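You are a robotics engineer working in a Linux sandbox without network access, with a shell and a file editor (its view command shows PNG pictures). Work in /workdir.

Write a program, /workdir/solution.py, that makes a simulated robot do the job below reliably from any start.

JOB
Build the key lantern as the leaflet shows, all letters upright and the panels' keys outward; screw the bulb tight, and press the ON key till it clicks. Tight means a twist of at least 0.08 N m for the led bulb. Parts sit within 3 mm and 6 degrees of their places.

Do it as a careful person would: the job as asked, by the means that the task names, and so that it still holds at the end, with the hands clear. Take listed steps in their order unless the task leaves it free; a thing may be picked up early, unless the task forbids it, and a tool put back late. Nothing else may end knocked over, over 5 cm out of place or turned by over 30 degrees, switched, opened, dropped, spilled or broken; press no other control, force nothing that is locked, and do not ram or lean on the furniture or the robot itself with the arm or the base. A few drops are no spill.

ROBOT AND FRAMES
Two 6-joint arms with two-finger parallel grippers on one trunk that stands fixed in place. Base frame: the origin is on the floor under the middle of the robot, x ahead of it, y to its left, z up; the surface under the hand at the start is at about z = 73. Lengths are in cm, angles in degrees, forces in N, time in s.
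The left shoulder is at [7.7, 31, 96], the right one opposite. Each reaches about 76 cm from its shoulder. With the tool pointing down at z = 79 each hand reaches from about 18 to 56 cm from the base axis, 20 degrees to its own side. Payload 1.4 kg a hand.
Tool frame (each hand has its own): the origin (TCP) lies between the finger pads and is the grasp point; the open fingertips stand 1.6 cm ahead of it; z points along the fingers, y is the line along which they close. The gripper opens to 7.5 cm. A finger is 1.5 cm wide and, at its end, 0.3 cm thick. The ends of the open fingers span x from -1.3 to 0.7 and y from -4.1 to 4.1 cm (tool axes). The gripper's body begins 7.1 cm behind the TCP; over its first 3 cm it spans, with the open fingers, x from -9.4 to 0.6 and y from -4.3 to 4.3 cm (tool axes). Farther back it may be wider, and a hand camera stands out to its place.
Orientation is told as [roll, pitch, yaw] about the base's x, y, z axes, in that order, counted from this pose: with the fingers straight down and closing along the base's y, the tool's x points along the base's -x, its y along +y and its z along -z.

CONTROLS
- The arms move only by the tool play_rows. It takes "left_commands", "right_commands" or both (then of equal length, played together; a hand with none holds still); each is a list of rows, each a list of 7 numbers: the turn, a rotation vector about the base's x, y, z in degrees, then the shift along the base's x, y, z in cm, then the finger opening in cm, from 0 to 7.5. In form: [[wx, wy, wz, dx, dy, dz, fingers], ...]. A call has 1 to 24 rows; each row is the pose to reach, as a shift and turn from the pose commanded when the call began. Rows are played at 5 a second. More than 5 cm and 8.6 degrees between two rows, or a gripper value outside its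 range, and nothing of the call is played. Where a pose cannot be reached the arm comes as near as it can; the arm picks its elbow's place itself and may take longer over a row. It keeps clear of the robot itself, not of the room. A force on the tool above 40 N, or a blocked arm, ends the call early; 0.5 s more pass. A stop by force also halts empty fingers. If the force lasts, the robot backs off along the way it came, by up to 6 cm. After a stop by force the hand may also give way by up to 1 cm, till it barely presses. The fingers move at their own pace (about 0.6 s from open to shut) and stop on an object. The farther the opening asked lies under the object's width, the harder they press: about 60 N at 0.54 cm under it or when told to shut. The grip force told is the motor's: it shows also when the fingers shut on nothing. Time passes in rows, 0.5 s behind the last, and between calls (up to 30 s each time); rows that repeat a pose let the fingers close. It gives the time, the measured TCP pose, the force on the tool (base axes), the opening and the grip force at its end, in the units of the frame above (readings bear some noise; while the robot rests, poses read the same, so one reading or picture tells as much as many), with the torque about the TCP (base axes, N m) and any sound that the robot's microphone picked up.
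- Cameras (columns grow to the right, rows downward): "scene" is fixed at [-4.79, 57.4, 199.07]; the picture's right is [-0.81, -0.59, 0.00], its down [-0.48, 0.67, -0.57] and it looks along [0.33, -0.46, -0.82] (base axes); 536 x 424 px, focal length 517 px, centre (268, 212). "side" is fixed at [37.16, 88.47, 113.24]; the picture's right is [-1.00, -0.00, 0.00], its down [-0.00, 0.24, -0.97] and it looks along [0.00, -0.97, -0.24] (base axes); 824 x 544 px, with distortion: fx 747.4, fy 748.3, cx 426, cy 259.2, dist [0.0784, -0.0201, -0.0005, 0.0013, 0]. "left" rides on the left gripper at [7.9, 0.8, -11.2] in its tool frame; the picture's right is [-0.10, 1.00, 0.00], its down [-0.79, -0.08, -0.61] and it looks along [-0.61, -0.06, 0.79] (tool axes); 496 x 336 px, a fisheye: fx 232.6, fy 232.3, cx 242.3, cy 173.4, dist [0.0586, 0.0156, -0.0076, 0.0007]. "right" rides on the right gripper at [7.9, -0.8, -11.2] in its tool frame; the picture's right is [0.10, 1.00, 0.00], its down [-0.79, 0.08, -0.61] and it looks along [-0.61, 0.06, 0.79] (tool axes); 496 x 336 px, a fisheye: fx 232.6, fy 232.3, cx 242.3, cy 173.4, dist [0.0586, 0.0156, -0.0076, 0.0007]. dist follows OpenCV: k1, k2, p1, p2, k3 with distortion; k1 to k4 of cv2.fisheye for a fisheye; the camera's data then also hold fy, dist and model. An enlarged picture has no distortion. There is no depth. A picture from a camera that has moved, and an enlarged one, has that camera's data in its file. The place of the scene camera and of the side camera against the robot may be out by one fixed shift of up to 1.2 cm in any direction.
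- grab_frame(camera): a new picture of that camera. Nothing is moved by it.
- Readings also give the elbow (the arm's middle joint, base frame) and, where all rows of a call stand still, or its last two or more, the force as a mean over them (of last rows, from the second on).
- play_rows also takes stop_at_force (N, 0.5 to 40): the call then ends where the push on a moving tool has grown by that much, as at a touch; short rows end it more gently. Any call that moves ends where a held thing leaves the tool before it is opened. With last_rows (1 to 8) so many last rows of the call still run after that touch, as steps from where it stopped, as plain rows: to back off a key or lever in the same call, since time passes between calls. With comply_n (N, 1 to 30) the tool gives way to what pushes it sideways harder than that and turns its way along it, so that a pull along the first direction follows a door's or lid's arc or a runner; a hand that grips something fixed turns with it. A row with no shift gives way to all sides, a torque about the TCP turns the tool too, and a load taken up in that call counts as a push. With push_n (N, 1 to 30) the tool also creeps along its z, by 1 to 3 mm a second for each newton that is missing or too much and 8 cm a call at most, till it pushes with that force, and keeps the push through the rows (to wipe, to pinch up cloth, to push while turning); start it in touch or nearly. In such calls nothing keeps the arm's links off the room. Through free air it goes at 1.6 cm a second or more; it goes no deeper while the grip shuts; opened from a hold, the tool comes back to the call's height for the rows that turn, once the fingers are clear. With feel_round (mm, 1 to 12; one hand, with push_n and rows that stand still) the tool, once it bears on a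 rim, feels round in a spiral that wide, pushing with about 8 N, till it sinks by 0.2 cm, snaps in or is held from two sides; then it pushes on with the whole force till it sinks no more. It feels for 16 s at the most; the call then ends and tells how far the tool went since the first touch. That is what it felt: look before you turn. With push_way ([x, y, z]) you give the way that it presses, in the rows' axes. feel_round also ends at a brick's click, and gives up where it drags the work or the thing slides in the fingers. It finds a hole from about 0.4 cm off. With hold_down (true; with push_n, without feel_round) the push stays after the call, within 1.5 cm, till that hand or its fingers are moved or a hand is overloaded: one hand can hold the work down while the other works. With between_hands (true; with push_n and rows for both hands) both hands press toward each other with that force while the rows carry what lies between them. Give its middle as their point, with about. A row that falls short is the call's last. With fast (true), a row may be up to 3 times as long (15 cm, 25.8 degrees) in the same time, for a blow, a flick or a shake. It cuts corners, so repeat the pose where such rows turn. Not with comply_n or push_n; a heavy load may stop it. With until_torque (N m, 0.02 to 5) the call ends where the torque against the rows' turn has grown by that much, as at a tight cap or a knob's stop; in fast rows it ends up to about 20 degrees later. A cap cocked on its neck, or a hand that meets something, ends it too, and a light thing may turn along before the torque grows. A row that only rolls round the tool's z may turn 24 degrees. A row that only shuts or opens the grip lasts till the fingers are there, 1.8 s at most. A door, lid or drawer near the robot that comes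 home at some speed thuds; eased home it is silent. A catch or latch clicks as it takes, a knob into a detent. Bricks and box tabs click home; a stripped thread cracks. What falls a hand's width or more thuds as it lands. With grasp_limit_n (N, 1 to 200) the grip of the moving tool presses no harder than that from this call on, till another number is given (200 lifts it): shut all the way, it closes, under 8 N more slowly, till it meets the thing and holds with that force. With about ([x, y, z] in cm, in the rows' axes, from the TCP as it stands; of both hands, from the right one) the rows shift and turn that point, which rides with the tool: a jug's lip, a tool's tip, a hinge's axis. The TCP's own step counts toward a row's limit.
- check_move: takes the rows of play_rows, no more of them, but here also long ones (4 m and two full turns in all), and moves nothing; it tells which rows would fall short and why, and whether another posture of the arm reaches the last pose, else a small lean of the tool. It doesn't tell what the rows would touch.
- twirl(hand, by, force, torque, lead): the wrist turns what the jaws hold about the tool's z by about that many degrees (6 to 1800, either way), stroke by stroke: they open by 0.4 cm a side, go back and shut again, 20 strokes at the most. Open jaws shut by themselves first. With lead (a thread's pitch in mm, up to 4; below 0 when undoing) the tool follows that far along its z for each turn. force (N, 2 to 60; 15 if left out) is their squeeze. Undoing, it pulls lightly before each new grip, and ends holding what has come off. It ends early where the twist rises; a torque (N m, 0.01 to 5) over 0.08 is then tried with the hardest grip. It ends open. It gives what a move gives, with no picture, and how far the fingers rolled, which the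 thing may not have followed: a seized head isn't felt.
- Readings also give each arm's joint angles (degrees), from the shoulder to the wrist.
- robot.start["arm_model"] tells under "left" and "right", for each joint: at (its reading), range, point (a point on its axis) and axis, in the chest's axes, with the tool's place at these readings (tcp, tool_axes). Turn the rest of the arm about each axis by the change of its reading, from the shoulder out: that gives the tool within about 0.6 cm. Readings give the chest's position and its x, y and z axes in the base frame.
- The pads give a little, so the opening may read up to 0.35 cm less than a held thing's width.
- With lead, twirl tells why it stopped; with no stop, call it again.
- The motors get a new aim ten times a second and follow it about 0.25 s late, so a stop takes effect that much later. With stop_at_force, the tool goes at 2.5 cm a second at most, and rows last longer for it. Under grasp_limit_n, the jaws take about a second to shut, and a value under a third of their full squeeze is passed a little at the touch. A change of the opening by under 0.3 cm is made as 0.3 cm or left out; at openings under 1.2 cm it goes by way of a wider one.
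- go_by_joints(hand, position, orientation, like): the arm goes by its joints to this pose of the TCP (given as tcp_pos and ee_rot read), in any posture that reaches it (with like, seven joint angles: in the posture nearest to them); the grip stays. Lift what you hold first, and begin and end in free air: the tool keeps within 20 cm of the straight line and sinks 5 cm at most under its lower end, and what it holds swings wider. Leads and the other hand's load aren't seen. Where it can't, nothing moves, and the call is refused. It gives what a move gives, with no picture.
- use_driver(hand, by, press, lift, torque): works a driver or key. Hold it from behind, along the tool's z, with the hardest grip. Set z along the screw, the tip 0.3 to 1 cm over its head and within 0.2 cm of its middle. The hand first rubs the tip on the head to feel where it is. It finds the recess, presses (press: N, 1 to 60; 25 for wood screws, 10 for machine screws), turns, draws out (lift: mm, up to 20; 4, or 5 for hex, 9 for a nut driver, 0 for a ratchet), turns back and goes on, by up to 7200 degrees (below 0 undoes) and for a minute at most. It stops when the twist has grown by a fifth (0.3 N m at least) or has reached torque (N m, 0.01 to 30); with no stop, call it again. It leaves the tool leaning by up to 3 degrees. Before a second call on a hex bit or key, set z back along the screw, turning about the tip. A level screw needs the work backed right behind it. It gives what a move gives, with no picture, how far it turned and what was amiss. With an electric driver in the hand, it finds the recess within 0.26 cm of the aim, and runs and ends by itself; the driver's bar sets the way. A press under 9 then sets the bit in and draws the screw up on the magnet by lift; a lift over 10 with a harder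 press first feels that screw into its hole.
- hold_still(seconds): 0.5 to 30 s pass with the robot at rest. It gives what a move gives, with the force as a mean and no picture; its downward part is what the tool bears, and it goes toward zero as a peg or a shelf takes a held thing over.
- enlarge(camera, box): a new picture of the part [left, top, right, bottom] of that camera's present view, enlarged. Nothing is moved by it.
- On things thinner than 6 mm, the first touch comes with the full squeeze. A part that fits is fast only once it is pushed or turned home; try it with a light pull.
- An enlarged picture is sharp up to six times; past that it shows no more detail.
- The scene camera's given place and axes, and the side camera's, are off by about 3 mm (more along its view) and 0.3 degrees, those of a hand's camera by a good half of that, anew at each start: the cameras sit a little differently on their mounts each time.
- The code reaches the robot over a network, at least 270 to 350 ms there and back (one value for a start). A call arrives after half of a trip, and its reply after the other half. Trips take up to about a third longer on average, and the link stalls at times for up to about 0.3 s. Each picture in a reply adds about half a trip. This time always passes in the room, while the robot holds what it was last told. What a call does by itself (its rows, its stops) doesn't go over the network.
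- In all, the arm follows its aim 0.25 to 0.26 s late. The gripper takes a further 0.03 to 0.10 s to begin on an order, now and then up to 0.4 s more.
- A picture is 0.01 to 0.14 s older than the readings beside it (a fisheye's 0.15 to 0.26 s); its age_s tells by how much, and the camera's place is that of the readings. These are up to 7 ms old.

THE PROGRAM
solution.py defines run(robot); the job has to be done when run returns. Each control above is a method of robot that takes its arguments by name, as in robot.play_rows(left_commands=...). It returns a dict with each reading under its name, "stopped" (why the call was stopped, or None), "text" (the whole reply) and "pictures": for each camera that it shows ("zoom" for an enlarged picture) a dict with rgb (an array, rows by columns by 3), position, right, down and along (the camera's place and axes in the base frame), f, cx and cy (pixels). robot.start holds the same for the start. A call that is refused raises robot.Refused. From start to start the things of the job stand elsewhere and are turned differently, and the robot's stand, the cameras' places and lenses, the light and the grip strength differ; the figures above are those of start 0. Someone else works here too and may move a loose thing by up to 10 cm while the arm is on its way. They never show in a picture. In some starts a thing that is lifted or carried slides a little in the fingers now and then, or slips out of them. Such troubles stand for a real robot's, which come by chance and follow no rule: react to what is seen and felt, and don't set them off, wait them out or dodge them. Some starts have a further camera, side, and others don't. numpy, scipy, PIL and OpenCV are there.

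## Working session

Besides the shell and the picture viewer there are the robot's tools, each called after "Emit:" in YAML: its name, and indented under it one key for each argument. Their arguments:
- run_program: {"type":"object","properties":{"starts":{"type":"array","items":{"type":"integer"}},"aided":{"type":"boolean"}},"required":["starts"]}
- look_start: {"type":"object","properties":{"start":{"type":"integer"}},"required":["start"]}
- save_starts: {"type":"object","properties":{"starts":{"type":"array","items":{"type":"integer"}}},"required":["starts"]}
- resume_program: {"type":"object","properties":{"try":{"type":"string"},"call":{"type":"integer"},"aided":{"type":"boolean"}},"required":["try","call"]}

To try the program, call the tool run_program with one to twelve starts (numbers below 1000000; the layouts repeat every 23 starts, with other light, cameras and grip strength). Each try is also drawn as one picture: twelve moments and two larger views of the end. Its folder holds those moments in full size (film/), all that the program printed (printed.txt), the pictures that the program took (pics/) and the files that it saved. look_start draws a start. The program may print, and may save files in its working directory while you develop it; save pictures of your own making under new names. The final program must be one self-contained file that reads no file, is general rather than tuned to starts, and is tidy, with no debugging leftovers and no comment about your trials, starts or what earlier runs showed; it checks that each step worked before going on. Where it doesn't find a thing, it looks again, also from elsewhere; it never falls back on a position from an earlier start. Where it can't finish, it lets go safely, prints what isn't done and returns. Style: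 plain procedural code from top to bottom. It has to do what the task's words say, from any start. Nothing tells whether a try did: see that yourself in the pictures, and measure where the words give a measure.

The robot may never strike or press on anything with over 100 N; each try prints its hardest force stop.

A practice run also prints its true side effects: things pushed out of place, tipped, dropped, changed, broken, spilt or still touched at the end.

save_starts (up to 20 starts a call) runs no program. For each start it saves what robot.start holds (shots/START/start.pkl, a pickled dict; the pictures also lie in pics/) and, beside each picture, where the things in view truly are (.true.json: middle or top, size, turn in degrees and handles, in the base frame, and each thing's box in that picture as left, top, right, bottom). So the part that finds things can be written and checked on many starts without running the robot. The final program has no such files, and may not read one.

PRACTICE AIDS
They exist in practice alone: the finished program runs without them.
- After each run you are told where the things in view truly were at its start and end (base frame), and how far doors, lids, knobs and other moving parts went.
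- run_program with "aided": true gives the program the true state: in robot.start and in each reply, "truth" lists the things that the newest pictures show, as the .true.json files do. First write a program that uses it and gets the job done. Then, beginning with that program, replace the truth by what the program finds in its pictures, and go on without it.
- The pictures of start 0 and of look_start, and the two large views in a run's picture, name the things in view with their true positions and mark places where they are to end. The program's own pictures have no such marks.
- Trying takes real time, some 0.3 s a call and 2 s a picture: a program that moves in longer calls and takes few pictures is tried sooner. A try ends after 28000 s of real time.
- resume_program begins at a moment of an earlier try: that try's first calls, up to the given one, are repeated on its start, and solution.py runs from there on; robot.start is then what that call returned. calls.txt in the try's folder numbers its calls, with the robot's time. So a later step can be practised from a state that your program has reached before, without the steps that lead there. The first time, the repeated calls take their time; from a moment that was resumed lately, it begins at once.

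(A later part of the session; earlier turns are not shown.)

```bash
cd /workdir; cat src/60* src/70*
```

```text
# ---------------------------------------------------------------- matching edges

def project(lens, points):
    """Pixels for points in the camera's frame."""
    flat = points[..., :2] / np.maximum(points[..., 2:], 0.1)
    if lens.get("model") == "fisheye":
        radius = norm(points[..., :2], axis=-1, keepdims=True) + 1e-9
        angle = np.arctan2(radius, points[..., 2:])
        flat = points[..., :2] / radius * angle * np.polyval([*lens["dist"][::-1], 1], angle ** 2)
    return flat * (lens["f"], lens.get("fy", lens["f"])) + (lens["cx"], lens["cy"])


def photograph(hand, target=None, radius=None):
    """A picture from a hand's camera: all of its view, or a ball round a target enlarged."""
    arm = world.arms[hand]
    if target is None:
        picture = world.robot.grab_frame(camera=hand)["pictures"][hand]
    else:
        point, size = carry(inverse(where(CAMERAS[hand])), [target])[0], np.array(arm.lens["rgb"].shape[1::-1])
        half = np.clip(arm.lens["f"] * np.arctan(radius / norm(point)), 42, 130)
        middle = np.clip(project(arm.lens, point), half, size - half)
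        picture = world.robot.enlarge(camera=hand, box=np.r_[middle - half, middle + half].tolist())["pictures"]["zoom"]
    seen = backward(hand, camera_pose(picture) @ inverse(arm.mount))[0]
    arm.read = np.where(np.abs(seen - arm.read) < 0.15, (seen + arm.read) / 2, seen)
    image = cv2.GaussianBlur(8 * np.sqrt(picture["rgb"].astype(np.float32) + 4), (0, 0), 1.0)
    return {**picture, "hand": hand, "image": image, "maps": {}}


def outlines(form, eye):
    """The sharp edges of a shape, with the outlines that its round parts show to an eye."""
    lines = list(form["lines"])
    for x, y, r0, z0, r1, z1 in form["cones"]:
        away = eye[:2] - (x, y)
        cosine = (r0 + (r1 - r0) / (z1 - z0) * (eye[2] - z0)) / max(norm(away), 1e-6)
        for side in (-1, 1) * bool(abs(cosine) < 1):
            angle = np.arctan2(away[1], away[0]) + side * np.arccos(cosine)
            lines.append([(x + r * np.cos(angle), y + r * np.sin(angle), z) for r, z in ((r0, z0), (r1, z1))])
    for radius in form["balls"]:
        share = (radius / norm(eye)) ** 2
        axes = np.linalg.svd(eye[None])[2]
        ring = share * eye + circle(radius * np.sqrt(1 - share), 0, count=36) @ axes[[1, 2, 0]]
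        lines += [line for line in wires(ring)["lines"] if line[:, 2].min() > -0.65 * radius]
    return np.array(lines)


def hidden(points, eye, hulls):
    """Which points lie behind or in any of some convex hulls."""
    planes, starts = np.concatenate(hulls), np.cumsum([0] + [len(planes) for planes in hulls[:-1]])
    height = planes[:, :3] @ points.T + planes[:, 3:] + 0.03
    slope = planes[:, :3] @ (eye - points).T
    share = -height / np.where(np.abs(slope) < 1e-9, 1e-9, slope)
    enters = np.maximum.reduceat(np.where(slope < 0, share, 0), starts)
    leaves = np.minimum.reduceat(np.where(slope >= 0, share, 1), starts)
    return (np.maximum(enters, 0) < np.minimum(leaves, 1)).any(0)


def in_sight(hand, points, tool=None, skip=()):
    """Which points are hidden from a hand's camera by no thing and not by the hand, were the tool at a pose."""
    tool = where(hand) if tool is None else tool
    eye, clear = (tool @ world.poses[CAMERAS[hand]])[:3, 3], np.ones(len(points), bool)
    blockers = [(tool, hand_hulls(world.arms[hand].width), 20)]
    blockers += [(tool @ inverse(where(hand)) @ where(name) if name in load_of(hand) else where(name),
                  SHAPES[name]["hulls"], 20 if "board" in name else 13) for name in things() if name not in skip]
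    for pose, hulls, size in blockers:
        back = inverse(pose)
        near = clear & (norm(np.cross(unit(points - eye), pose[:3, 3] - eye), axis=1) < size)
        if near.any():
            clear[near] = ~hidden(carry(back, points[near]), carry(back, [eye])[0], hulls)
    return clear


def in_camera(view, name):
    return inverse(where(CAMERAS[view["hand"]])) @ where(name)


def edge_samples(view, name):
    """Points along the visible edges of a thing: their places, directions and the length each stands for."""
    pose = in_camera(view, name)
    lines = outlines(SHAPES[name], inverse(pose)[:3, 3])
    ends = project(view, carry(pose, lines.reshape(-1, 3))).reshape(-1, 2, 2)
    pixels = norm(ends[:, 1] - ends[:, 0], axis=1)
    counts = np.clip(np.ceil(pixels / 8), 1, 150).astype(int) * (pixels > 2)
    index = np.repeat(np.arange(len(lines)), counts)
    shares = (np.arange(len(index)) - np.repeat(np.cumsum(counts) - counts, counts) + 0.5) / counts[index]
    spans = (lines[:, 1] - lines[:, 0])[index]
    points = lines[index, 0] + shares[:, None] * spans
    seen = carry(pose, points)
    at = project(view, seen)
    keep = (seen[:, 2] > 3) & (at > 4).all(1) & (at < np.array(view["rgb"].shape[1::-1]) - 4).all(1)
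    keep[keep] = in_sight(view["hand"], carry(where(name), points[keep]))
    return points[keep], unit(spans[keep]), (norm(spans, axis=1) / counts[index])[keep]


def imaged(view, pose, points, directions):
    """Where edge points show, their edges' normals, and how the pixels move with the thing's twist."""
    seen = carry(pose, points)
    at = project(view, seen)
    slopes = np.stack([project(view, seen + 0.001 * axis) - at for axis in pose[:3, :3].T], -1) / 0.001
    along = unit(np.einsum("nij,nj->ni", slopes, directions))
    return at, along[:, ::-1] * (1, -1), np.concatenate([np.cross(points[:, None], slopes), slopes], -1)


def nearest_edges(view, at, normals, span):
    """How far along each normal the likeliest edge lies, and how sure it is."""
    steps, profile = np.arange(-span - 2, span + 3), 0
    for side in (-1.5, 0, 1.5):
        grid = ((at + side * normals[:, ::-1] * (1, -1))[:, None] + steps[:, None] * normals[:, None] - 0.5).astype(np.float32)
        profile = profile + cv2.remap(view["image"], grid, None, cv2.INTER_LINEAR, borderMode=cv2.BORDER_REPLICATE) / 3
    slope = norm(profile[:, 2:] - profile[:, :-2], axis=2) / 2
    before, here, after = slope[:, :-2], slope[:, 1:-1], slope[:, 2:]
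    merit = ((here > before) & (here >= after)) * np.minimum(here, 4) * np.exp(-2 * (steps[2:-2] / span) ** 2)
    best = np.arange(len(at)), merit.argmax(1)
    a, b, c = before[best], here[best], after[best]
    offset = steps[2:-2][best[1]] + np.clip((a - c) / np.minimum(2 * (a - 2 * b + c), -1e-6), -0.5, 0.5)
    return offset, np.clip((b - 0.8) / 1.7, 0, 1) * (merit[best] > 0)


def edge_maps(view, radius):
    """For eight directions, how much of an edge of that direction lies within a radius of each pixel."""
    maps = view["maps"]
    if 0 not in maps:
        x, y = (cv2.Sobel(view["image"], cv2.CV_32F, *order) / 8 for order in ((1, 0), (0, 1)))
        xx, xy, yy = (cv2.GaussianBlur((a * b).sum(2), (0, 0), 1.0) for a, b in ((x, x), (x, y), (y, y)))
        maps[0] = []
        for angle in np.arange(8) * np.pi / 8:
            across = np.maximum(np.cos(angle) ** 2 * xx + np.sin(2 * angle) * xy + np.sin(angle) ** 2 * yy, 0)
            strength = np.sqrt(across) - 1.3 * np.sqrt(np.maximum(xx + yy - across, 0))
            maps[0].append(np.clip((strength - 0.6) / 2.5, 0, 1).astype(np.float32))
    if radius not in maps:
        box = np.ones((radius + 1, radius + 1), np.uint8)
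        maps[radius] = np.array([cv2.blur(cv2.dilate(item, box), box.shape) for item in maps[0]])
    return maps[radius]


def hunt(view, at, normals, motion, covariance):
    """Searches the poses that a covariance allows, from coarse to fine, for the twist that fits edges best."""
    root = np.linalg.cholesky(covariance + 1e-10 * np.eye(6))
    some = random.permutation(len(at))[:300]
    at, moves = at[some], motion[some].reshape(-1, 6) @ root
    _, gains, axes = np.linalg.svd(moves / np.sqrt(len(at)), full_matrices=False)
    if gains[0] < 1.2:
        return np.zeros(6)
    bins = np.round(np.arctan2(normals[some, 1], normals[some, 0]) * 8 / np.pi).astype(int) % 8
    moves, (height, width) = (axes @ moves.T).astype(np.float32), view["image"].shape[:2]
    radius = next((r for r in (2, 4, 8, 16) if np.prod(np.maximum(3 * gains / r, 1)) < 2000), 32)
    elite, spread = np.zeros((1, 6)), np.full(6, 1.3)
    for radius in [r for r in (32, 16, 8, 4, 2) if r <= radius] + [2]:
        count = 3000 if len(elite) == 1 else 1200
        trials = np.r_[elite, elite[random.integers(len(elite), size=count)] + random.normal(size=(count, 6)) * spread]
        x, y = np.moveaxis((at.astype(np.float32) + (trials.astype(np.float32) @ moves).reshape(len(trials), -1, 2)).astype(np.int32), -1, 0)
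        fit = edge_maps(view, radius).ravel()[(bins * height + np.clip(y, 0, height - 1)) * width + np.clip(x, 0, width - 1)]
        elite = trials[np.argsort(0.003 * (trials ** 2).sum(1) - fit.mean(1))[:16]]
        spread = np.minimum(0.45 * radius / gains, 0.6)
    return root @ axes.T @ elite[0]


def match(view, names):
    """Fits things that move together to a picture and updates the filter.

    Returns the share of edges found, and as evidence the length of those found less that of those missed.
    """
    camera, prior = CAMERAS[view["hand"]], world.covariance
    samples = {name: edge_samples(view, name) for name in names}
    if sum(len(points) for points, _, _ in samples.values()) < 15:
        return 0.0, -np.inf
    leader = relative_sensitivity(names[0], camera)
    doubt = leader @ prior @ leader.T
    moves = [(carry(link, points), directions @ link[:3, :3].T) for name, (points, directions, _) in samples.items()
             for link in [inverse(where(names[0])) @ where(name)]]
    twist = hunt(view, *imaged(view, in_camera(view, names[0]), *map(np.concatenate, zip(*moves))), doubt)
    moved = prior @ leader.T @ np.linalg.solve(doubt + 1e-10 * np.eye(6), twist)
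    correct(moved)
    for step, span in enumerate((7, 5, 4, 3, 3)):
        if step in (0, 2):
            samples = {name: edge_samples(view, name) for name in names}
        rows, information, pull, found = [], [], [], []
        for name, (points, directions, lengths) in samples.items():
            if len(points):
                at, normals, motion = imaged(view, in_camera(view, name), points, directions)
                slopes = np.einsum("ni,nij->nj", normals, motion)
                offset, sure = nearest_edges(view, at, normals, span)
                noise = 0.35 ** 2 + 0.018 ** 2 * (slopes[:, 3:] ** 2).sum(1)
                weights = sure * lengths / 1.5 / noise / (1 + offset ** 2 / (noise + (span / 4) ** 2))
                floor = np.eye(6) + (slopes.T * weights @ slopes) * np.r_[np.full(3, 0.001), np.full(3, 0.01)] ** 2
                information.append(np.linalg.solve(floor, slopes.T * weights @ slopes))
                pull.append(np.linalg.solve(floor, slopes.T @ (weights * offset)))
                rows.append(relative_sensitivity(name, camera))
                found.append(np.c_[sure * np.exp(-offset ** 2 / (2 * noise + 1.5)), lengths])
        if not rows:
            return 0.0, -np.inf
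        weighted = np.concatenate([item @ row for item, row in zip(information, rows)])
        gain = prior @ np.concatenate(rows).T
        gain = gain @ np.linalg.inv(np.eye(len(weighted)) + weighted @ gain)
        change = gain @ (np.concatenate(pull) + weighted @ moved) - moved
        correct(change)
        moved = moved + change
    posterior = prior - gain @ weighted @ prior
    world.covariance = (posterior + posterior.T) / 2
    found, lengths = np.concatenate(found).T
    return np.average(found, weights=lengths), (found - 0.45) @ lengths


def confirm(view, names, least=0.4):
    """Matches things and keeps the result only if enough of their edges are there."""
    saved = snapshot()
    quality = match(view, names)[0]
    if quality < least:
        restore(saved)
    return quality >= least


def go_and_view(hand, target, distance, towards, points, skip=()):
    """Takes a hand's camera to where it sees a target and most of some points, from about a direction."""
    count, towards, now = 6000, unit(np.array(towards, float)), joints_now(hand)
    out = unit(towards + random.normal(size=(count, 3)) * 0.5)
    aside = unit(np.cross(out, random.normal(size=(count, 3))))
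    rays = shift(*(target + out * distance * random.uniform(0.9, 1.35, (count, 1))).T)
    rays[:, :3, :3] = np.stack([np.cross(out, aside), aside, -out], -1)
    tools = rays @ turn(y=random.uniform(12, 19, count)) @ turn(x=random.uniform(-12, 12, count))
    tools = tools @ shift(*-world.poses[CAMERAS[hand]][:3, 3])
    joints, margin = reach(hand, tools)
    costs = np.degrees(np.arccos(out @ towards)) + 0.25 * np.abs(joints - now).max(1)
    order = np.argsort(costs)
    order = order[margin[order] > 5]
    order = order[room_for(hand, joints[order], obstacles(hand), 7.5) > 3][:60] if len(order) else order
    if not len(order):
        raise Trouble(f"the {hand} camera finds no place to look from")
    best = min(order, key=lambda index: costs[index] - 150 * in_sight(hand, points, tools[index], skip).mean())
    travel(hand, joints[best], 7.5)

# ---------------------------------------------------------------- finding things

# Mean and spread of log(red / green), log(blue / green) and log(green), each less that of the table.
COLOURS = {"table": ((0, 0, -0.05), (0.045, 0.04, 0.22)), "walnut": ((0.16, 0.03, -0.62), (0.075, 0.055, 0.25)),
           "white": ((-0.11, 0.2, 0.08), (0.06, 0.06, 0.2)), "green": ((-0.16, 0.14, -0.5), (0.07, 0.045, 0.25)),
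           "yellow": ((0.03, -0.44, -0.1), (0.07, 0.12, 0.2)), "beech": ((0.13, -0.18, -0.3), (0.055, 0.07, 0.3)),
           "brass": ((0.24, -0.7, -0.6), (0.12, 0.28, 0.35)), "red": ((0.8, 0.11, -1.0), (0.22, 0.1, 0.45)),
           "gray": ((-0.11, 0.27, -1.2), (0.08, 0.06, 0.5))}
AREA = np.array([(20, -68), (70, 58)])
STATIONS = np.array([(23, -30, 4), (22, 10, 4), (43, 12, 12), (46, -32, 14)])  # reach, bearing and pitch of the tool
HEADINGS = turn(z=np.arange(0, 360, 30))

# The turns after which a thing looks nearly the same.
LIKENESSES = {"plinth": shift(y=-1.6) @ QUARTERS @ shift(y=1.6), "keycap": QUARTERS, "post": QUARTERS, "panel": QUARTERS[::2]}


def ground(points, skip=None):
    """The height of the table, board or plinth under some points."""
    heights = np.full(points.shape[:-1], TABLE)
    for name in SUPPORTS:
        if known(name) and name != skip:
            top = SHAPES[name]["bounds"][0]
            inside = (np.abs(carry(inverse(where(name)), points) - top[:3])[..., :2] < top[3:5]).all(-1)
            heights[inside] = where(name)[2, 3]
    return heights


def sampled(view, image, points):
    """An image's values where points of the base frame show; its border stands for all that is out of view."""
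    at = project(view, carry(inverse(where(CAMERAS[view["hand"]])), points))
    x, y = np.moveaxis(np.clip(at, 0, np.array(image.shape[1::-1]) - 1).astype(int), -1, 0)
    return image[y, x]


def tones_of(logs):
    return np.stack([logs[..., 0] - logs[..., 1], logs[..., 2] - logs[..., 1], logs[..., 1]], -1)


def colour_odds(view):
    """For each colour, how likely each pixel is to have it. The table, even overexposed, is the reference."""
    logs, brightest = np.log(np.pad(view["rgb"][1:-1, 1:-1], ((1, 1), (1, 1), (0, 0))).astype(np.float32) + 8), np.log(260)
    table = sampled(view, logs, np.c_[random.uniform((32, -65), (68, 55), (4000, 2)), np.full(4000, TABLE)])
    table = table[(table[:, 1] > 4.4) & (table[:, 2] < table[:, 1] - 0.08)]
    table = np.median(table[table[:, 1] >= np.median(table[:, 1]) - 0.2], 0) if len(table) else np.array([5.44, 5.3, 5.06])
    table = np.where(table < brightest, table, np.maximum(table, table[2] + (0.38, 0.24, 0)))
    odds, tones = {}, tones_of(logs)
    for colour, ((red, blue, green), spread) in COLOURS.items():
        mean = tones_of(np.minimum(table + green + (red, 0, blue), brightest))
        odds[colour] = np.exp(-0.5 * (((tones - mean) / spread) ** 2).sum(-1))
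    total = sum(odds.values()) + 0.01
    return {colour: (item / total).astype(np.float32) for colour, item in odds.items()}


def colour_maps(view):
    """The colours' odds, less what belongs to known things."""
    if "colours" not in view:
        view["colours"] = colour_odds(view)
    maps = {colour: item.copy() for colour, item in view["colours"].items()}
    for name in things():
        for index, bounds in enumerate(SHAPES[name]["bounds"]):
            points = carry(in_camera(view, name), skin([bounds + (0, 0, 0, 0.15, 0.15, 0.15, 0)]))
            if (points[:, 2] > 1).any():
                outline = cv2.convexHull(project(view, points[points[:, 2] > 1]).astype(np.int32))
                for colour in [SHAPES[name]["spots"][0][0]] if name in SUPPORTS and index == 0 else maps:
                    cv2.fillConvexPoly(maps[colour], outline, 0)
    return maps


def guesses(view, name):
    """The two places where a thing's colours fit a wide picture best, each as likely resting poses."""
    maps, patches, rests = colour_maps(view), SHAPES[name]["spots"], np.array(RESTS[name][0])
    colour, _, points = patches[0]
    middle, size = points.mean(0), norm(points - points.mean(0), axis=1).max()

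    def poses_of(trials):
        poses = turn(z=trials[:, 2]) @ rests[trials[:, 3].astype(int)]
        poses[:, :2, 3] += trials[:, :2] - carry(poses, [middle])[:, 0, :2]
        poses[:, 2, 3] += TABLE if name in STANDING else ground(trials[:, :3])
        return poses

    def scores_of(trials):
        poses = poses_of(trials)
        return sum(weight * sampled(view, maps[key], carry(poses, probes)).mean(1) for key, weight, probes in patches)

    def refined(best, freedom):
        for step in (1.0, 0.5, 0.25):
            near = best + random.normal(size=(100, 4)) * step * (0.5 + size / 12, 0.5 + size / 12, freedom, 0)
            near = np.r_[[best], near]
            best = near[scores_of(near).argmax()]
        return best

    facing = name in STANDING and name != "plinth"
    low, high = ((64, -35), (90, 25)) if name == "leaflet" else AREA
    trials = np.c_[random.uniform(low, high, (40000, 2)), random.uniform(-1, 1, 40000) * (45 if facing else 180) - 90,
                   random.integers(len(rests), size=40000)]
    trials = trials[norm(trials[:, :2] - where(CAMERAS[view["hand"]])[:2, 3], axis=1) < 33 + size]
    probes = points[random.integers(len(points), size=(len(trials), 2))]
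    trials = trials[sampled(view, maps[colour], carry(poses_of(trials), probes)).min(1) > 0.4][:4000]
    places = []
    while len(trials) and len(places) < 2:
        starts = trials[np.argsort(-scores_of(trials))[:4]]
        best = max((refined(start, 5 + 50 / size) for start in starts), key=lambda trial: scores_of(trial[None])[0])
        if scores_of(best[None])[0] < 0.5:
            break
        others = [(*best[:2], best[2] + yaw, rest) for rest in range(len(rests)) for yaw in range(0, 360, 30)]
        others = np.array([best] + [refined(np.array(other), 0) for other in others if size < 6])
        scores = scores_of(others)
        order = np.argsort(0.06 * others[:, 3] - scores)
        places.append(poses_of(others[order[scores[order] > 0.7 * scores.max()]]))
        trials = trials[norm(trials[:, :2] - best[:2], axis=1) > size + 2]
    return places


def recognise(view, name, poses, angle, length, parent=None):
    """Tries poses for a thing on a picture and keeps the best. Returns its quality, evidence and lead in evidence."""
    saved, results = snapshot(), []
    for pose in poses:
        restore(saved)
        assume(name, parent, inverse(where(parent)) @ pose, angle, length)
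        results.append((*match(view, [name] + children(name)), snapshot()))
    results.sort(key=lambda result: -result[1])
    quality, evidence, best = results[0]
    restore(best)
    return quality, evidence, evidence - max([0] + [result[1] for result in results[1:]])


def identify(view, name, poses):
    """Fits the best of some rough poses, and then the best of its likenesses. Returns the quality, or 0 for no fit."""
    saved, tilt = snapshot(), RESTS[name][1]
    angle, length = ((tilt, tilt, 5), (2, 2, 0.05)) if name in STANDING else ((tilt, tilt, 11), (0.7, 0.7, 0.5))
    recognise(view, name, poses, angle, length)
    poses = where(name) @ LIKENESSES.get(kind(name), [np.eye(4)])
    restore(saved)
    quality, evidence, lead = recognise(view, name, poses, np.minimum(angle, 5), length)
    report("identify", name, view, [quality, evidence, lead])
    if quality < 0.58 or evidence < min(1.5 * size_of(name), 25) + 9 * len(children(name)) * (name != "plinth"):
        restore(saved)
        return 0.0
    return quality


def search(wide, name):
    """Looks for a thing in a wide picture, and checks each likely place on an enlarged one."""
    for poses in guesses(wide, name):
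        assume(name, None, poses[0], 1, 1)
        view = wide if name == "leaflet" else photograph(wide["hand"], middle_of(name), size_of(name) + 2)
        forget(name)
        if identify(view, name, poses[0] @ LIKENESSES[name] if name == "plinth" else poses):
            return True
    return False


def park(hand):
    goal = station(hand, 24, 50, 12, 100)
    if np.abs(joints_now(hand) - goal).max() > 8:
        travel(hand, goal)


def fill_racks():
    """The posts and panels stand in the racks of boards that are yet to be found."""
    for board in SUPPORTS[1:]:
        assume(board, None, shift(), 0, 0)
    for name, x, yaw in zip(POSTS, (-8.4, -2.8, 2.8, 8.4), (180, 90, 180, 270)):
        assume(name, "post board", shift(x, 8.73, 2.05) @ turn(z=yaw), 0.7, 0.1)
    for name, y in zip(PANELS, PANEL_ROWS):
        assume(name, "panel board", shift(-5, y) @ turn(x=2), 1.0, 0.12)
    for board in SUPPORTS[1:]:
        forget(board)


def review(view):
    """Fits every standing or lying thing that a picture shows."""
    for name in things():
        if world.parents[name] is None and name != "leaflet":
            confirm(view, [name] + children(name), 0.6)


def find(names, first="right"):
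    """Looks over the table with both hands, from other places each round, until the things are found."""
    world.notes["unseen"] = [(shift(), (50, 0, 81, 25, 70, 8, 0))] if set(names) & set(STANDING) else []
    for attempt in range(5):
        for hand in sorted(HANDS, key=lambda hand: hand != first):
            for far, bearing, pitch in STATIONS + random.normal(size=STATIONS.shape) * (2, 12, 0) * (attempt > 1):
                if all(map(known, names)):
                    break
                park(OTHER[hand])
                travel(hand, station(hand, far, bearing, pitch), 7.5 * (attempt % 3 < 2))
                view = photograph(hand)
                review(view)
                report("wide", hand, view)
                for name in names:
                    if not known(name) and (name in STANDING or all(map(known, SUPPORTS))):
                        search(view, name)
    world.notes["unseen"] = []
    missing = [name for name in names if not known(name)]
    if missing:
        raise Trouble("cannot find the " + ", ".join(missing))


def nearer_hand(point):
    return HANDS[int(point[1] < 0)]


def resting(name):
    """The pose believed of a thing, and every way that it could rest there."""
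    poses = products(HEADINGS, np.array(RESTS[name][0]))
    poses[:, :3, 3] += middle_of(name) - carry(poses, carry(inverse(where(name)), [middle_of(name)]))[:, 0]
    return np.r_[[where(name)], poses]


def close_view(name, towards=(0, 0, 1), hand=None):
    """Takes a camera to a thing and returns an enlarged picture of it."""
    middle = middle_of(name)
    hand = hand or nearer_hand(middle)
    park(OTHER[hand])
    points = carry(where(name), skin(SHAPES[name]["bounds"]))
    go_and_view(hand, middle, 19 + size_of(name), towards, points + unit(points - middle) * 0.5 + (0, 0, 0.5), [name])
    return photograph(hand, middle, size_of(name) + 2.5)


def examine(name):
    """Makes sure on a close picture how a loose thing lies, and seeks it anew if it is gone."""
    for attempt in range(8):
        middle = middle_of(name)
        view = close_view(name, carry(turn(z=110 * attempt), [(-0.35, -0.25, 1)])[0])
        quality = identify(view, name, resting(name) if size_of(name) < 5.5 else [where(name)])
        if quality > 0.72 - 0.03 * attempt:
            review(view)
            return
        if not quality and attempt % 2:
            forget(name)
            if not search(photograph(view["hand"]), name):
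                find([name], nearer_hand(middle))
    raise Trouble(f"cannot make out how the {name} lies")
```

```bash
cd /workdir; cat src/80*; cat dev/lib.py; cat solution.py; cat dev/p1.py dev/p5.py dev/sub.py dev/w.py dev/v.py
```

```text
# ---------------------------------------------------------------- choosing grips and places

def pinches(name, width, points, spins, tilts, depths, gaps, force, leans=(np.eye(4),)):
    """Tool poses on a thing. Its points lie at a depth along the fingers, which tilt about their closing line.

    A hand may also come leaning against such a pose, and the thing then turns into line as it is taken.
    """
    poses = products(points, turn(z=spins), turn(y=-np.asarray(tilts)), DOWN, shift(z=-np.asarray(depths)))
    costs = np.resize(8 * (np.asarray(depths) - depths[0]), len(poses))
    balls, own = hand_balls(width + 0.3), scene_of([(shift(), item) for item in SHAPES[name]["bounds"]])
    free = clearance(carry(poses, balls[:, :3]), balls[:, 3], own) > (-1 if name == "bulb" else 0.1)
    return SimpleNamespace(width=width, force=force, poses=poses[free], costs=costs[free], gaps=gaps, leans=np.array(leans))


FLIPS = turn(x=[0, 180])
GRIPS = {
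    "plinth": pinches("plinth", 2.6, shift(z=1.55), range(0, 360, 20), (0, 10, 20), (1.1,), (0.9,), 200),
    "keycap": pinches("keycap", 1.75, shift(z=0.7), range(0, 360, 90), range(-80, 110, 8), (1.1, 1.35), (0.7, 0.4), 30,
                      products(turn(x=(0, -10, 10, -20, 20)), turn(z=(0, -12, 12, -24, 24)))),
    "bulb": pinches("bulb", 3.5, products(turn(z=range(0, 360, 15)), turn(x=(0, -20, 20, -40, 40))), (0,), range(-90, 110, 12),
                    (0.4,), (0.9, 0.5), 25),
    "tube": pinches("tube", 5.0, products(FLIPS, shift(z=(2.6, 1))), range(0, 360, 15), range(-30, 100, 10), (0,), (1.1, 0.6), 25,
                    turn(z=(0, -12, 12, -22, 22))),
    "post": pinches("post 1", 1.8, shift(z=(9.7, 8.9)), range(0, 360, 90), range(-30, 95, 6), (0.3, 1.0), (0.8,), 50,
                    turn(x=(0, -4, 4, -8, 8))),
    "panel": pinches("panel 1", 0.41, shift((-2.4, -1.2, 0, 1.2, 2.4), 0, 9.9), (0, 180), range(-30, 66, 5), (0.6, 1.1), (0.8,), 50,
                     turn(x=(0, -3, 3, -6, 6, -9, 9))),
    "frame": pinches("frame", 2.7, products(QUARTERS, shift((-1.5, 0, 1.5), 4.95, 0.7)), (0, 180), range(-14, 50, 7), (1.15, 1.4),
                     (0.8, 0.5), 200),
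    "roof": pinches("roof", 1.8, shift(z=2.05), range(0, 360, 15), range(-16, 50, 8), (0.8, 1.1), (0.8,), 50)}

# How high the hand waits over a thing, and lifts it; and from how high the thing is lowered into its place.
RISES = {"plinth": (2.5, 2.5), "keycap": (2.5, 2.5), "bulb": (4, 3), "tube": (4, 8), "post": (4, 3.2),
         "panel": (3.8, 13), "frame": (2.5, 2.5), "roof": (2.5, 2.5)}

# Where the parts sit on the plinth.
SEATS = {"keycap": shift(*SWITCH, 0.5)[None], "bulb": products(shift(z=5.3), turn(z=range(0, 360, 20))),
         "tube": products(shift(z=4), turn(z=range(0, 360, 20)), FLIPS), "post": products(QUARTERS, shift(-5, -5)),
         "panel": products(QUARTERS, shift(y=-5)), "frame": products(shift(z=11.2), QUARTERS),
         "roof": products(shift(z=12.4), QUARTERS)}


def efforts(hand, tools, rise, opening=None, scene=None):
    """How hard it is for an arm to have its tool at each pose and a rise above it."""
    costs = np.full(tools.shape[:-2], np.inf)
    likely = (tools[..., 2, 2] < -0.05) & (np.abs(tools[..., 2, 1]) < 0.56)
    tools = tools[likely]
    (low, margin), (high, other) = reach(hand, tools), reach(hand, shift(z=rise) @ tools)
    margin = np.minimum(margin, other)
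    found = np.where(margin > 2, 50 * np.exp(-np.abs(margin) / 7) + 0.15 * tilt_of(tools @ DOWN), np.inf)
    for joints in (low, high) if scene else ():
        possible = np.isfinite(found)
        if possible.any():
            centres, radii = arm_balls(hand, joints[possible], opening)
            room = clearance(centres, radii * 1.12, scene, 1.5)
            found[possible] += np.where(room > 0.05, 25 * np.exp(-np.abs(room) / 0.4), np.inf)
    costs[likely] = found + 20 * np.abs(tools[:, 2, 1])
    return costs


def takings(name, hand, scene):
    """For each grip, the least cost of taking a thing where it is, and the tool's pose on it and opening for that."""
    grips, rise = GRIPS[kind(name)], RISES[kind(name)][0]
    ways = [(lean, gap) for lean in grips.leans for gap in grips.gaps if gap == grips.gaps[0] or np.trace(lean) > 3.95]
    costs = np.array([efforts(hand, where(name) @ grips.poses @ lean, rise, grips.width + 2 * gap, scene)
                      + 6 * norm(turn_of(lean)) ** 0.6 + 30 * (grips.gaps[0] - gap) for lean, gap in ways])
    leans, gaps = (np.array(column)[costs.argmin(0)] for column in zip(*ways))
    return costs.min(0) + grips.costs, grips.poses @ leans, grips.width + 2 * gaps


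def settings(name, hand, poses, held, rise, scene=None):
    """The costs of letting go of a thing at each pose, held by each grip."""
    grips = GRIPS[kind(name)]
    return efforts(hand, poses[:, None] @ held, rise, grips.width + 2 * grips.gaps[-1], scene)


def on_table(points, inset=0.0):
    """Whether points lie among the boards and the plinth, where the table is sure to be."""
    corners = [carry(where(name), skin(SHAPES[name]["bounds"][:1]))[:, :2] for name in SUPPORTS]
    planes = ConvexHull(np.concatenate(corners)).equations
    return (points[..., :2] @ planes[:, :2].T + planes[:, 2] < -inset).all(-1)


def free_places(name, poses, gap):
    """Sets resting poses down on what is under them, and tells which are level there and clear of all else."""
    points = carry(poses, skin(SHAPES[name]["bounds"]))
    heights = ground(points + unit(points - points.mean(1, keepdims=True)) * 0.8, name)
    points[..., 2] += heights.max(1, keepdims=True)
    others = scene_of([(where(other), bounds) for other in things() if other != name for bounds in SHAPES[other]["bounds"][other in SUPPORTS[1:]:]])
    free = (clearance(points, 0.0, others) > gap) & (np.ptp(heights, axis=1) == 0) & on_table(points.mean(1), min(size_of(name), 5))
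    return shift(z=heights.max(1)) @ poses, free


def stopovers(name, count=150):
    """Poses in which a thing can be let go on its way, and those into which it then settles."""
    rests = np.array(RESTS[name][0])
    rests = {"keycap": np.r_[rests[[0] * 6], rests[1] @ QUARTERS], "tube": products(rests[[0, 0, 3]], FLIPS)}.get(name, rests[:1])
    x, y, yaw, spin = random.uniform((28, -50, 0, 0), (56, 40, 360, 360), (4000, 4)).T
    settled = shift(x, y) @ turn(z=yaw) @ rests[random.integers(len(rests), size=4000)] @ turn(z=spin * (name in ("bulb", "tube")))
    settled, free = free_places(name, settled, 2.5)
    settled, points = settled[free][:count], skin(SHAPES[name]["bounds"])
    axes = QUARTERS[random.integers(4, size=len(settled))]
    leans = random.choice((0, 1), len(settled)) * {"keycap": 25, "tube": 18}.get(name, 0) * (np.abs(settled[:, 2, 2]) > 0.9)
    poses = settled @ axes @ turn(x=leans) @ inverse(axes)
    poses[:, 2, 3] += carry(settled, points)[..., 2].min(1) - carry(poses, points)[..., 2].min(1)
    return poses, settled


def waypoints(name, goals, scene):
    """Stopovers for a thing, each with the cost of bringing it from there to a goal in one or two moves."""
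    grips, (lift, rise) = GRIPS[kind(name)], RISES[kind(name)]
    poses, settled = stopovers(name)
    held = grips.poses[random.permutation(len(grips.poses))[:250]]
    take = np.array([settings(name, hand, settled, held, lift, scene) for hand in HANDS])
    leave = np.array([settings(name, hand, poses, held, lift, scene) for hand in HANDS])
    finish = np.array([settings(name, hand, goals, held, rise, scene).min(0) for hand in HANDS])
    costs = 40 + (take + finish[:, None]).min((0, 2))
    onward = (leave + costs[:, None]).min(1, initial=np.inf)
    return poses, settled, np.minimum(costs, 60 + (take + onward[:, None]).min((0, 2)))


def plan_pick(name, goals, enough=70):
    """The hand, its pose on a thing and its opening that bring the thing to a goal most easily, maybe by stopovers."""
    scene, (lift, rise), held = obstacles(None, [name]), RISES[kind(name)], GRIPS[kind(name)].poses
    options, stops = [(hand, *takings(name, hand, scene)) for hand in HANDS], None
    best = SimpleNamespace(cost=np.inf)
    for detour in (False, True):
        if detour and best.cost > enough:
            stops = waypoints(name, goals, scene)
        for hand, costs, tools, openings in options:
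            able = np.argsort(costs)[:min(np.isfinite(costs).sum(), 300)]
            totals = costs[able] + onward_costs(name, hand, held[able], goals, stops, scene).min(0, initial=np.inf)
            if totals.min(initial=np.inf) < best.cost:
                grip = able[totals.argmin()]
                best = SimpleNamespace(cost=totals.min(), hand=hand, tool=tools[grip], held=held[grip], opening=openings[grip], stops=stops)
    if not np.isfinite(best.cost):
        raise Trouble(f"no way to bring the {name} to its place")
    return best


def onward_costs(name, hand, held, goals, stops, scene):
    """The costs of going on to each goal and then to each stopover, for each grip."""
    lift, rise = RISES[kind(name)]
    costs = [settings(name, hand, goals, held, rise, scene)]
    if stops:
        costs.append(settings(name, hand, stops[0], held, lift, scene) + stops[2][:, None])
    return np.concatenate(costs)


def key_presses():
    """Poses of the shut fingers on the keycap, in the plinth's frame, that keep clear of the finished lantern."""
    poses = products(SEATS["keycap"] @ shift(z=1.37), turn(z=range(0, 360, 20)), turn(x=range(0, 36, 7)),
                     turn(z=range(0, 360, 20)), DOWN, shift(z=-1.6))
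    balls, lantern = hand_balls(0.0), scene_of([(shift(), (0, 0, 6.5, 6.3, 6.3, 6.7, 0)), (shift(), (0, 0, -13, 50, 50, 10, 0))])
    return poses[clearance(carry(poses, balls[:, :3]), balls[:, 3], lantern) > 1.0]


def least_pairing(costs, allowed):
    """The pairing of parts (rows) with seats (columns) that costs least, for each table of costs."""
    orders = np.array([order for order in itertools.permutations(range(4)) if allowed[range(4), order].all()])
    totals = np.minimum(costs, 300)[..., range(4), orders].sum(-1)
    return orders[totals.argmin(-1)], totals.min(-1)


def seats_allowed(names):
    """Any post fits any corner. Cream panels go on the switch's side and the back, and red ones on the sides."""
    return np.array([[names is POSTS or world.notes["red"][name] == bool(seat % 2) for seat in range(4)] for name in names])


def direct_costs(names, plinths, scene=None):
    """The cost of bringing each of some like parts to each seat in one move, by pose of the plinth."""
    seats, held, rise = SEATS[kind(names[0])], GRIPS[kind(names[0])].poses, RISES[kind(names[0])][1]
    seats, least = seats[::len(seats) // 5 + 1], np.inf
    for hand in HANDS:
        starts = np.array([takings(name, hand, obstacles(None, [name]))[0] for name in names])
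        able = random.permutation(np.flatnonzero(starts.min(0) < 70))[:400 if len(plinths) == 1 else 40 * len(names) + 20]
        ends = settings(names[0], hand, products(plinths, seats), held[able], rise, scene)
        ends = ends.reshape(len(plinths), 1, len(seats), -1)
        least = np.minimum(least, (starts[:, None, able] + ends).min(-1, initial=np.inf))
    return least


def building_costs(plinths):
    """How hard the rest of the job is with the plinth at each pose."""
    total = sum(least_pairing(direct_costs(names, plinths), seats_allowed(names))[1] for names in (POSTS, PANELS))
    for name in ("keycap", "tube", "frame", "roof"):
        upright = GRIPS[name].poses[tilt_of(GRIPS[name].poses @ DOWN) < 42]
        upright = upright[random.permutation(len(upright))[:80]]
        ends = np.min([settings(name, hand, plinths @ SEATS[name][0], upright, RISES[name][1]).min(1) for hand in HANDS], 0)
        total = total + np.minimum(np.minimum(direct_costs([name], plinths).min((1, 2)), ends + 30), 300)
    turning = [np.sort(efforts(hand, plinths[:, None] @ SEATS["bulb"] @ DOWN, 3))[:, 4:9].mean(1) for hand in HANDS]
    pressing = [efforts(hand, plinths[:, None] @ key_presses()[::3], 3).min(1) for hand in HANDS]
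    return total + np.minimum(np.min(turning, 0), 300) + 2 * np.minimum(np.min(pressing, 0), 150)


def building_site():
    """Where the plinth should stand for the arms to reach every seat."""
    now, scene = where("plinth"), obstacles(None, ["plinth"])
    loose = scene_of([(where(name), bounds) for name in things() if name not in STANDING for bounds in SHAPES[name]["bounds"]])
    starts = {hand: takings("plinth", hand, scene)[0] for hand in HANDS}
    best, spread = now, np.array([8, 9, 200])
    for count in (260, 60):
        x, y, yaw = random.normal(size=(20 * count, 3)).T * spread[:, None]
        poses = shift(best[0, 3] + x, best[1, 3] + y) @ turn(z=yaw_of(best) + yaw) @ RESTS["plinth"][0][0]
        poses, free = free_places("plinth", poses, 1.0)
        poses = np.r_[[now, best], poses[free & (poses[:, 2, 3] < now[2, 3] + 0.5)][:count]]
        moving = np.min([(starts[hand] + settings("plinth", hand, poses, GRIPS["plinth"].poses, 2.5)).min(1) for hand in HANDS], 0)
        crowding = 25 * np.exp(-clearance(carry(poses, skin(SHAPES["plinth"]["bounds"][:1])), 0.0, loose, 8.0) / 2)
        costs = building_costs(poses) + crowding + (moving + 15) * (norm(poses - now, axis=(1, 2)) > 0)
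        best, spread = poses[costs.argmin()], np.array([1.5, 1.5, 8])
    report("site", None, None, [*best[:2, 3], yaw_of(best), costs.min(), costs[0]])
    return best
"""Loads the program's parts into this module, with drawing helpers for development."""
import glob as _glob, os, sys, time, pickle, json
from PIL import Image
for _f in sorted(_glob.glob(os.environ.get('SRC','/workdir/src')+'/*.py')): exec(compile(open(_f).read(),_f,'exec'),globals())
np.set_printoptions(precision=2,suppress=True,linewidth=220)
def overlay(view,names=None,k=1.5):
    im=cv2.resize(view['rgb'],None,fx=k,fy=k,interpolation=cv2.INTER_CUBIC)
    for n in names or things():
        P,D,_=edge_samples(view,n)
        if not len(P): continue
        at,no,_=imaged(view,in_camera(view,n),P,D); off,sure=nearest_edges(view,at,no,3)
        for u,nn,o,s in zip(at,no,off,sure):
            t=nn[::-1]*(1,-1)*1.5
            cv2.line(im,tuple(int(v) for v in ((u-t)*k-.5)*16),tuple(int(v) for v in ((u+t)*k-.5)*16),(0,255,0) if s>.4 and abs(o)<1.5 else (0,80,255),1,cv2.LINE_AA,4)
    return im
def sheet(ims,cols=3,path='/workdir/m.png',labels=None):
    h=max(m.shape[0] for m in ims); w=max(m.shape[1] for m in ims); W=np.zeros((h*((len(ims)+cols-1)//cols),w*min(cols,len(ims)),3),np.uint8)
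    for i,m in enumerate(ims):
        W[i//cols*h:i//cols*h+m.shape[0],i%cols*w:i%cols*w+m.shape[1]]=m
        if labels: cv2.putText(W,str(labels[i]),(i%cols*w+3,i//cols*h+14),0,.5,(0,255,255),1,cv2.LINE_AA)
    Image.fromarray(W).save(path)
def remake(v):
    return {**v,'image':cv2.GaussianBlur(8*np.sqrt(v['rgb'].astype(np.float32)+4),(0,0),1.0),'maps':{}}
def slim(v): return {k:x for k,x in v.items() if k not in('image','maps','colours')}
def state():
    import copy
    arms={h:{k:(v if k!='lens' else {**v,'rgb':np.broadcast_to(np.uint8(0),v['rgb'].shape[:2]+(0,))}) for k,v in vars(a).items()} for h,a in world.arms.items()}
    return copy.deepcopy((snapshot(),arms,world.placed,{k:v for k,v in world.notes.items() if k!='reply'}))
def set_state(s):
    import copy
    s=copy.deepcopy(s)
    if np.shape(s[0][2]['left'])==(3,6):
        k=np.r_[0:18,21:39,42:SIZE]; C=np.zeros((SIZE,SIZE)); C[np.ix_(k,k)]=s[0][3]; s=((s[0][0],s[0][1],{h:np.r_[e.ravel(),0,0,0] for h,e in s[0][2].items()},C),*s[1:])
    restore(s[0]); world.arms={h:SimpleNamespace(**a) for h,a in s[1].items()}; world.placed=s[2]; world.notes=s[3]
TRUE={'plinth':'plinth','post board':'post board','panel board':'panel board','keycap':'keycap','bulb':'bulb','tube':'tube','frame':'frame','roof':'roof'}
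def layout_truth(s):
    th=[]
    for s2 in (s%23,s%23+23):
        for f in _glob.glob(f'/workdir/shots/{s2}/pics/*.true.json'):
            for t in json.load(open(f))['things']:
                if not any(u['name']==t['name'] and norm(np.subtract(u['centre'],t['centre']))<2 for u in th): th.append(t)
    return th
MID={'plinth':(0,-1.6,-.5),'post board':(0,0,.6),'panel board':(0,0,1.0),'keycap':(0,0,.68),'frame':(0,0,.6),'roof':(0,0,.85),'tube':(0,0,0),'bulb':(0,0,-1.1),'post':(0,0,5.15),'panel':(0,-.5,5.5)}
def mid(n): return carry(where(n),[MID.get(n) or MID[n.split()[0]]])[0]
def true_pose(n,t): return shift(*t['centre'])@turn(z=t['yaw'])@shift(*-np.array(MID.get(n) or MID[n.split()[0]]))
LOG=[]
def report(tag,name=None,view=None,info=None):
    """development log: every call of report() is stripped from the final program"""
    r=world.notes.get('reply',{}); LOG.append((f'{tag} {name}',slim(view) if view else None,state(),info,r.get('t'),r.get('truth')))
    with open('log.txt','a') as f: print('%3d c%s t=%.0f'%(len(LOG)-1,world.notes.get('calls'),r.get('t',0)),tag,name or '',np.array(info) if isinstance(info,list) and info and isinstance(info[0],float) else info if info is not None else '',file=f)
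    with open('log.stream','ab') as f: pickle.dump(LOG[-1],f)
    LOG[-1]=None
def read_log(run):
    out=[]
    with open(f'/workdir/runs/{run}/log.stream','rb') as f:
        while True:
            try: out.append(pickle.load(f))
            except Exception: return out
class Counted:
    """the robot, counting calls as calls.txt does"""
    def __init__(s,r,n=0): s.__dict__.update(r=r,n=n,start=r.start,Refused=r.Refused)
    def __getattr__(s,k):
        def f(**a):
            s.n+=1; world.notes['calls']=s.n; r=getattr(s.r,k)(**a)
            with open('texts.txt','a') as o: print(s.n,k,{x:y for x,y in a.items() if 'commands' not in x},[len(y) for x,y in a.items() if 'commands' in x],' | '.join(l for l in r.get('text','').split('\n') if not any(w in l for w in('joint angles','elbow','chest','truth')))[:900],file=o)
            return r
        return f
def begin(robot):
    """wakes up, or takes the state of an earlier run (resume.txt: 'run logindex') when resumed"""
    if robot.start['t']<0.5: wake_up(Counted(robot)); return False
    for line in open('/workdir/resume.txt'):
        run,i=line.split()
        if run.split('start')[1]==os.getcwd().split('start')[1].split('_')[0]: break
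    e=read_log(run)[int(i)]; set_state(e[2]); world.robot=Counted(robot,world.notes['calls']); world.notes['reply']=robot.start
    return True
import sys,os; sys.path.insert(0,'/workdir/dev')
import lib
from lib import *
def run(robot):
    begin(robot); t=time.process_time()
    try:
        find([*STANDING,'frame','roof','keycap','tube','bulb'],whole_round=True)
        for n in ('keycap','frame','roof','bulb','tube'): examine(n)
    except Trouble as e: print(e)
    report('done',None,None,{n:(middle_of(n).round(1).tolist(),round(yaw_of(where(n))),round(tilt_of(where(n)))) for n in things() if kind(n)==n})
    print('cpu',time.process_time()-t)
from lib import *
import lib
lib.report=lambda *a:None
def offline(s,seed=0):
    """a world from a layout's truth, without a robot"""
    rs=np.random.default_rng(seed+s); th=layout_truth(s); g=lambda n:[t for t in th if n in t['name']]
    world.poses.clear(); world.parents.clear(); world.covariance=np.zeros((SIZE,SIZE)); world.notes.clear(); world.notes.update(taken=set(),unseen=[]); world.placed={}
    for h in HANDS:
        world.errors[h]=np.zeros(21); world.errors[h]=rs.multivariate_normal(np.zeros(21),first_doubt(h))
        world.arms[h]=SimpleNamespace(read=np.zeros(6),side=np.zeros(6),width=7.5); world.arms[h].read=station(h,24,50,12,100); assume(CAMERAS[h],h,shift(7.9,.8,-11.2)@turn(y=-37.6)@turn(z=90),.1,.1)
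    for n in TRUE:
        if not g(n):
            t=g('cream')[0]; ts=g('key panel'); c=np.mean([t['centre'] for t in ts],0); P=shift(c[0],c[1],73.9)@turn(z=t['yaw'])@shift(5,.65); assume(n,None,P,.1,.1); continue
        t=g(n)[0]; own=np.array(MID[n]); a=t['yaw']
        P=shift(*t['centre'])@turn(z=a if t['tilt']<1 else rs.uniform(0,360))@turn(x=t['tilt'])@(QUARTERS[rs.integers(4)] if n=='keycap' and t['tilt']>1 else np.eye(4))@shift(*-own)
        assume(n,None,P,.1,.1)
        if n in('bulb','tube','keycap','roof','frame'):
            world.poses[n][2,3]+=max(0,73-carry(P,skin(SHAPES[n]['bounds']))[:,2].min()-(.4 if n=='bulb' else 0))
    B={b:where(b) for b in SUPPORTS[1:]}; fill_racks(); [assume(b,None,P,.1,.1) for b,P in B.items()]; assume('leaflet',None,shift(max(66,g('plinth')[0]['centre'][0]+19),-5,73)@turn(z=-87)@turn(x=-27),1,1)
if __name__=='__main__':
  print({k:len(g.poses) for k,g in GRIPS.items()})
  for s in range(23):
    offline(s); line=''
    for n in ('plinth','keycap','bulb','tube',*POSTS,*PANELS,'frame','roof'):
        t=time.time(); c=both_efforts(n,where(n)[None],RISES[kind(n)][0],obstacles(None,[n]))[0]
        line+=' %s %s'%(n[:2]+n[-1]*(n!=kind(n)),'/'.join('%2.0f'%min(x,99) for x in c.min(1)))
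    print('%2d'%s,line)
from p4 import *
import lib
lib.report=lambda *a:print(np.array(a[3]).round(0),end=' ')
for s in map(int,sys.argv[1:]) if len(sys.argv)>1 else range(23):
    offline(s); world.notes['red']=dict(zip(PANELS,(False,True,True,False))); t=time.time(); print('%2d'%s,where('plinth')[:2,3].round(0),round(yaw_of(where('plinth'))),end=' '); P=building_site()
    for N in (POSTS,PANELS):
        c=direct_costs(N,P[None])[0]; o=least_pairing(c,seats_allowed(N))[0]; print(c[range(4),o].round(0),end=' ')
    print([round(min(999,direct_costs([n],P[None]).min())) for n in('frame','roof')],'%.0fs'%(time.time()-t))
def sub(f,a,b,n=1):
    import glob
    f=glob.glob('/workdir/src/'+f+'*')[0] if f[0].isdigit() else f
    s=open(f).read(); assert a in s,(f,a); open(f,'w').write(s.replace(a,b) if n==0 else s.replace(a,b,n))
def put(f,name,text):
    """replaces a top-level function (text '' deletes it)"""
    import glob,re
    f=glob.glob('/workdir/src/'+f+'*')[0]; s=open(f).read(); i=s.index('def '+name+'('); m=re.search(r'\n\n\n(?=\S)',s[i:]); j=i+m.end() if m else len(s)
    open(f,'w').write((s[:i]+(text.strip('\n')+'\n\n\n' if text else '')+s[j:]).rstrip('\n')+'\n')
from lib import *
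# usage: w.py RUNPREFIX COLS SCALE start:idx ...
ims=[];lab=[];C={}
for a in sys.argv[4:]:
    s,ii=a.split(':'); r=f'{sys.argv[1]}_start{s}'; L=C.setdefault(r,None) or read_log(r); C[r]=L
    for i in ii.split(','):
        n,v,st=L[int(i)][:3]; set_state(st); k=float(sys.argv[3])
        ims.append(overlay(remake(v),k=k) if not os.environ.get('RAW') else cv2.resize(v['rgb'],None,fx=k,fy=k,interpolation=cv2.INTER_AREA)); lab.append(f'{s}:{i} {n}')
sheet(ims,int(sys.argv[2]),labels=lab)
from lib import *
L=read_log(sys.argv[1]); ims=[];lab=[]
for i in map(int,sys.argv[4:]) if len(sys.argv)>4 else range(len(L)):
    n,v,s=L[i][:3]
    if v is None: continue
    set_state(s); k=float(sys.argv[3]); ims.append(overlay(remake(v),k=k) if not os.environ.get('RAW') else cv2.resize(v['rgb'],None,fx=k,fy=k,interpolation=cv2.INTER_AREA)); lab.append(f'{i} {n}')
sheet(ims,int(sys.argv[2]),labels=lab)
```

View /workdir/start0/pics/000_scene.png

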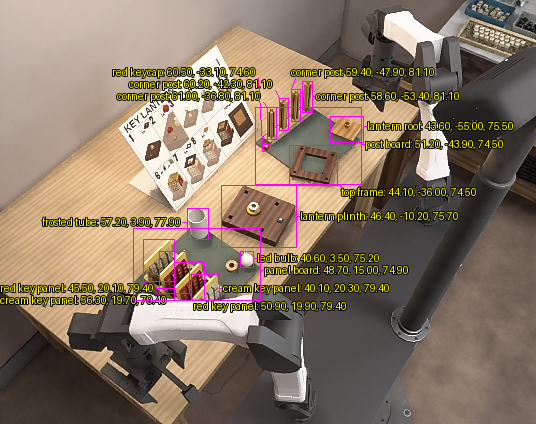

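```bash
cd /workdir; ls runs | tail -20; cat runs/021_start5/log.txt; head -30 runs/021_start5/calls.txt; cat runs/021_start5/printed.txt | head
```

```text
019_start61
019_start62
019_start64
019_start68
020_start47
020_start48
020_start51
020_start53
020_start60
021_start1
021_start13
021_start14
021_start15
021_start19
021_start2
021_start22
021_start3
021_start5
021_start6
021_start7
  0 c6 t=8 identify plinth [ 0.89 10.77]
  1 c7 t=8 identify post board [ 0.61 31.92]
  2 c8 t=8 identify frame [ 0.79 46.19]
  3 c9 t=8 identify roof [0.54 9.01]
  4 c12 t=15 identify panel board [  0.21 -58.68]
  5 c13 t=15 identify roof [ 0.79 31.6 ]
  6 c15 t=21 identify leaflet [ 0.82 27.84]
  7 c16 t=21 identify keycap [0.85 3.74]
  8 c19 t=27 identify panel board [ 0.77 69.62]
  9 c20 t=27 identify tube [ 0.8  18.75]
 10 c21 t=27 identify bulb [0.88 7.27]
 11 c33 t=58 identify keycap [0.78 3.93]
 12 c35 t=63 examined keycap 
 13 c37 t=68 identify frame [ 0.82 35.59]
 14 c39 t=72 examined frame 
 15 c41 t=75 identify roof [ 0.89 43.49]
 16 c43 t=78 examined roof 
 17 c46 t=87 identify bulb [0.84 7.2 ]
 18 c48 t=91 examined bulb 
 19 c50 t=94 identify tube [ 0.92 16.43]
 20 c52 t=98 examined tube 
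 21 c52 t=98 done  {'plinth': ([51.4, -10.3, 75.8], -148, 0), 'post board': ([47.5, -41.3, 74.6], -94, 0), 'panel board': ([47.0, 18.9, 75.0], -96, 0), 'keycap': ([49.5, -50.8, 74.1], 7, 1), 'bulb': ([34.0, 4.8, 74.6], -86, 74), 'tube': ([63.0, 7.0, 77.3], 90, 57), 'frame': ([47.3, -33.9, 74.6], -99, 1), 'roof': ([37.5, -51.2, 76.0], -121, 1), 'leaflet': ([77.3, -8.4, 85.6], -78, 26)}
1 1.0 s go_by_joints
2 2.0 s go_by_joints
3 4.9 s play_rows
4 7.6 s play_rows
5 8.0 s grab_frame
6 8.7 s enlarge
7 9.8 s enlarge
8 10.6 s enlarge
9 11.5 s enlarge
10 14.9 s play_rows
11 15.3 s grab_frame
12 16.1 s enlarge
13 17.1 s enlarge
14 21.0 s play_rows
15 21.4 s grab_frame
16 22.6 s enlarge
17 27.2 s play_rows
18 27.6 s grab_frame
19 28.5 s enlarge
20 29.5 s enlarge
21 30.7 s enlarge
22 36.0 s play_rows
23 39.8 s play_rows
24 40.1 s grab_frame
25 42.7 s play_rows
26 43.1 s grab_frame
27 45.6 s play_rows
28 46.0 s grab_frame
29 49.2 s play_rows
30 49.6 s grab_frame
cpu 14.127866207
```

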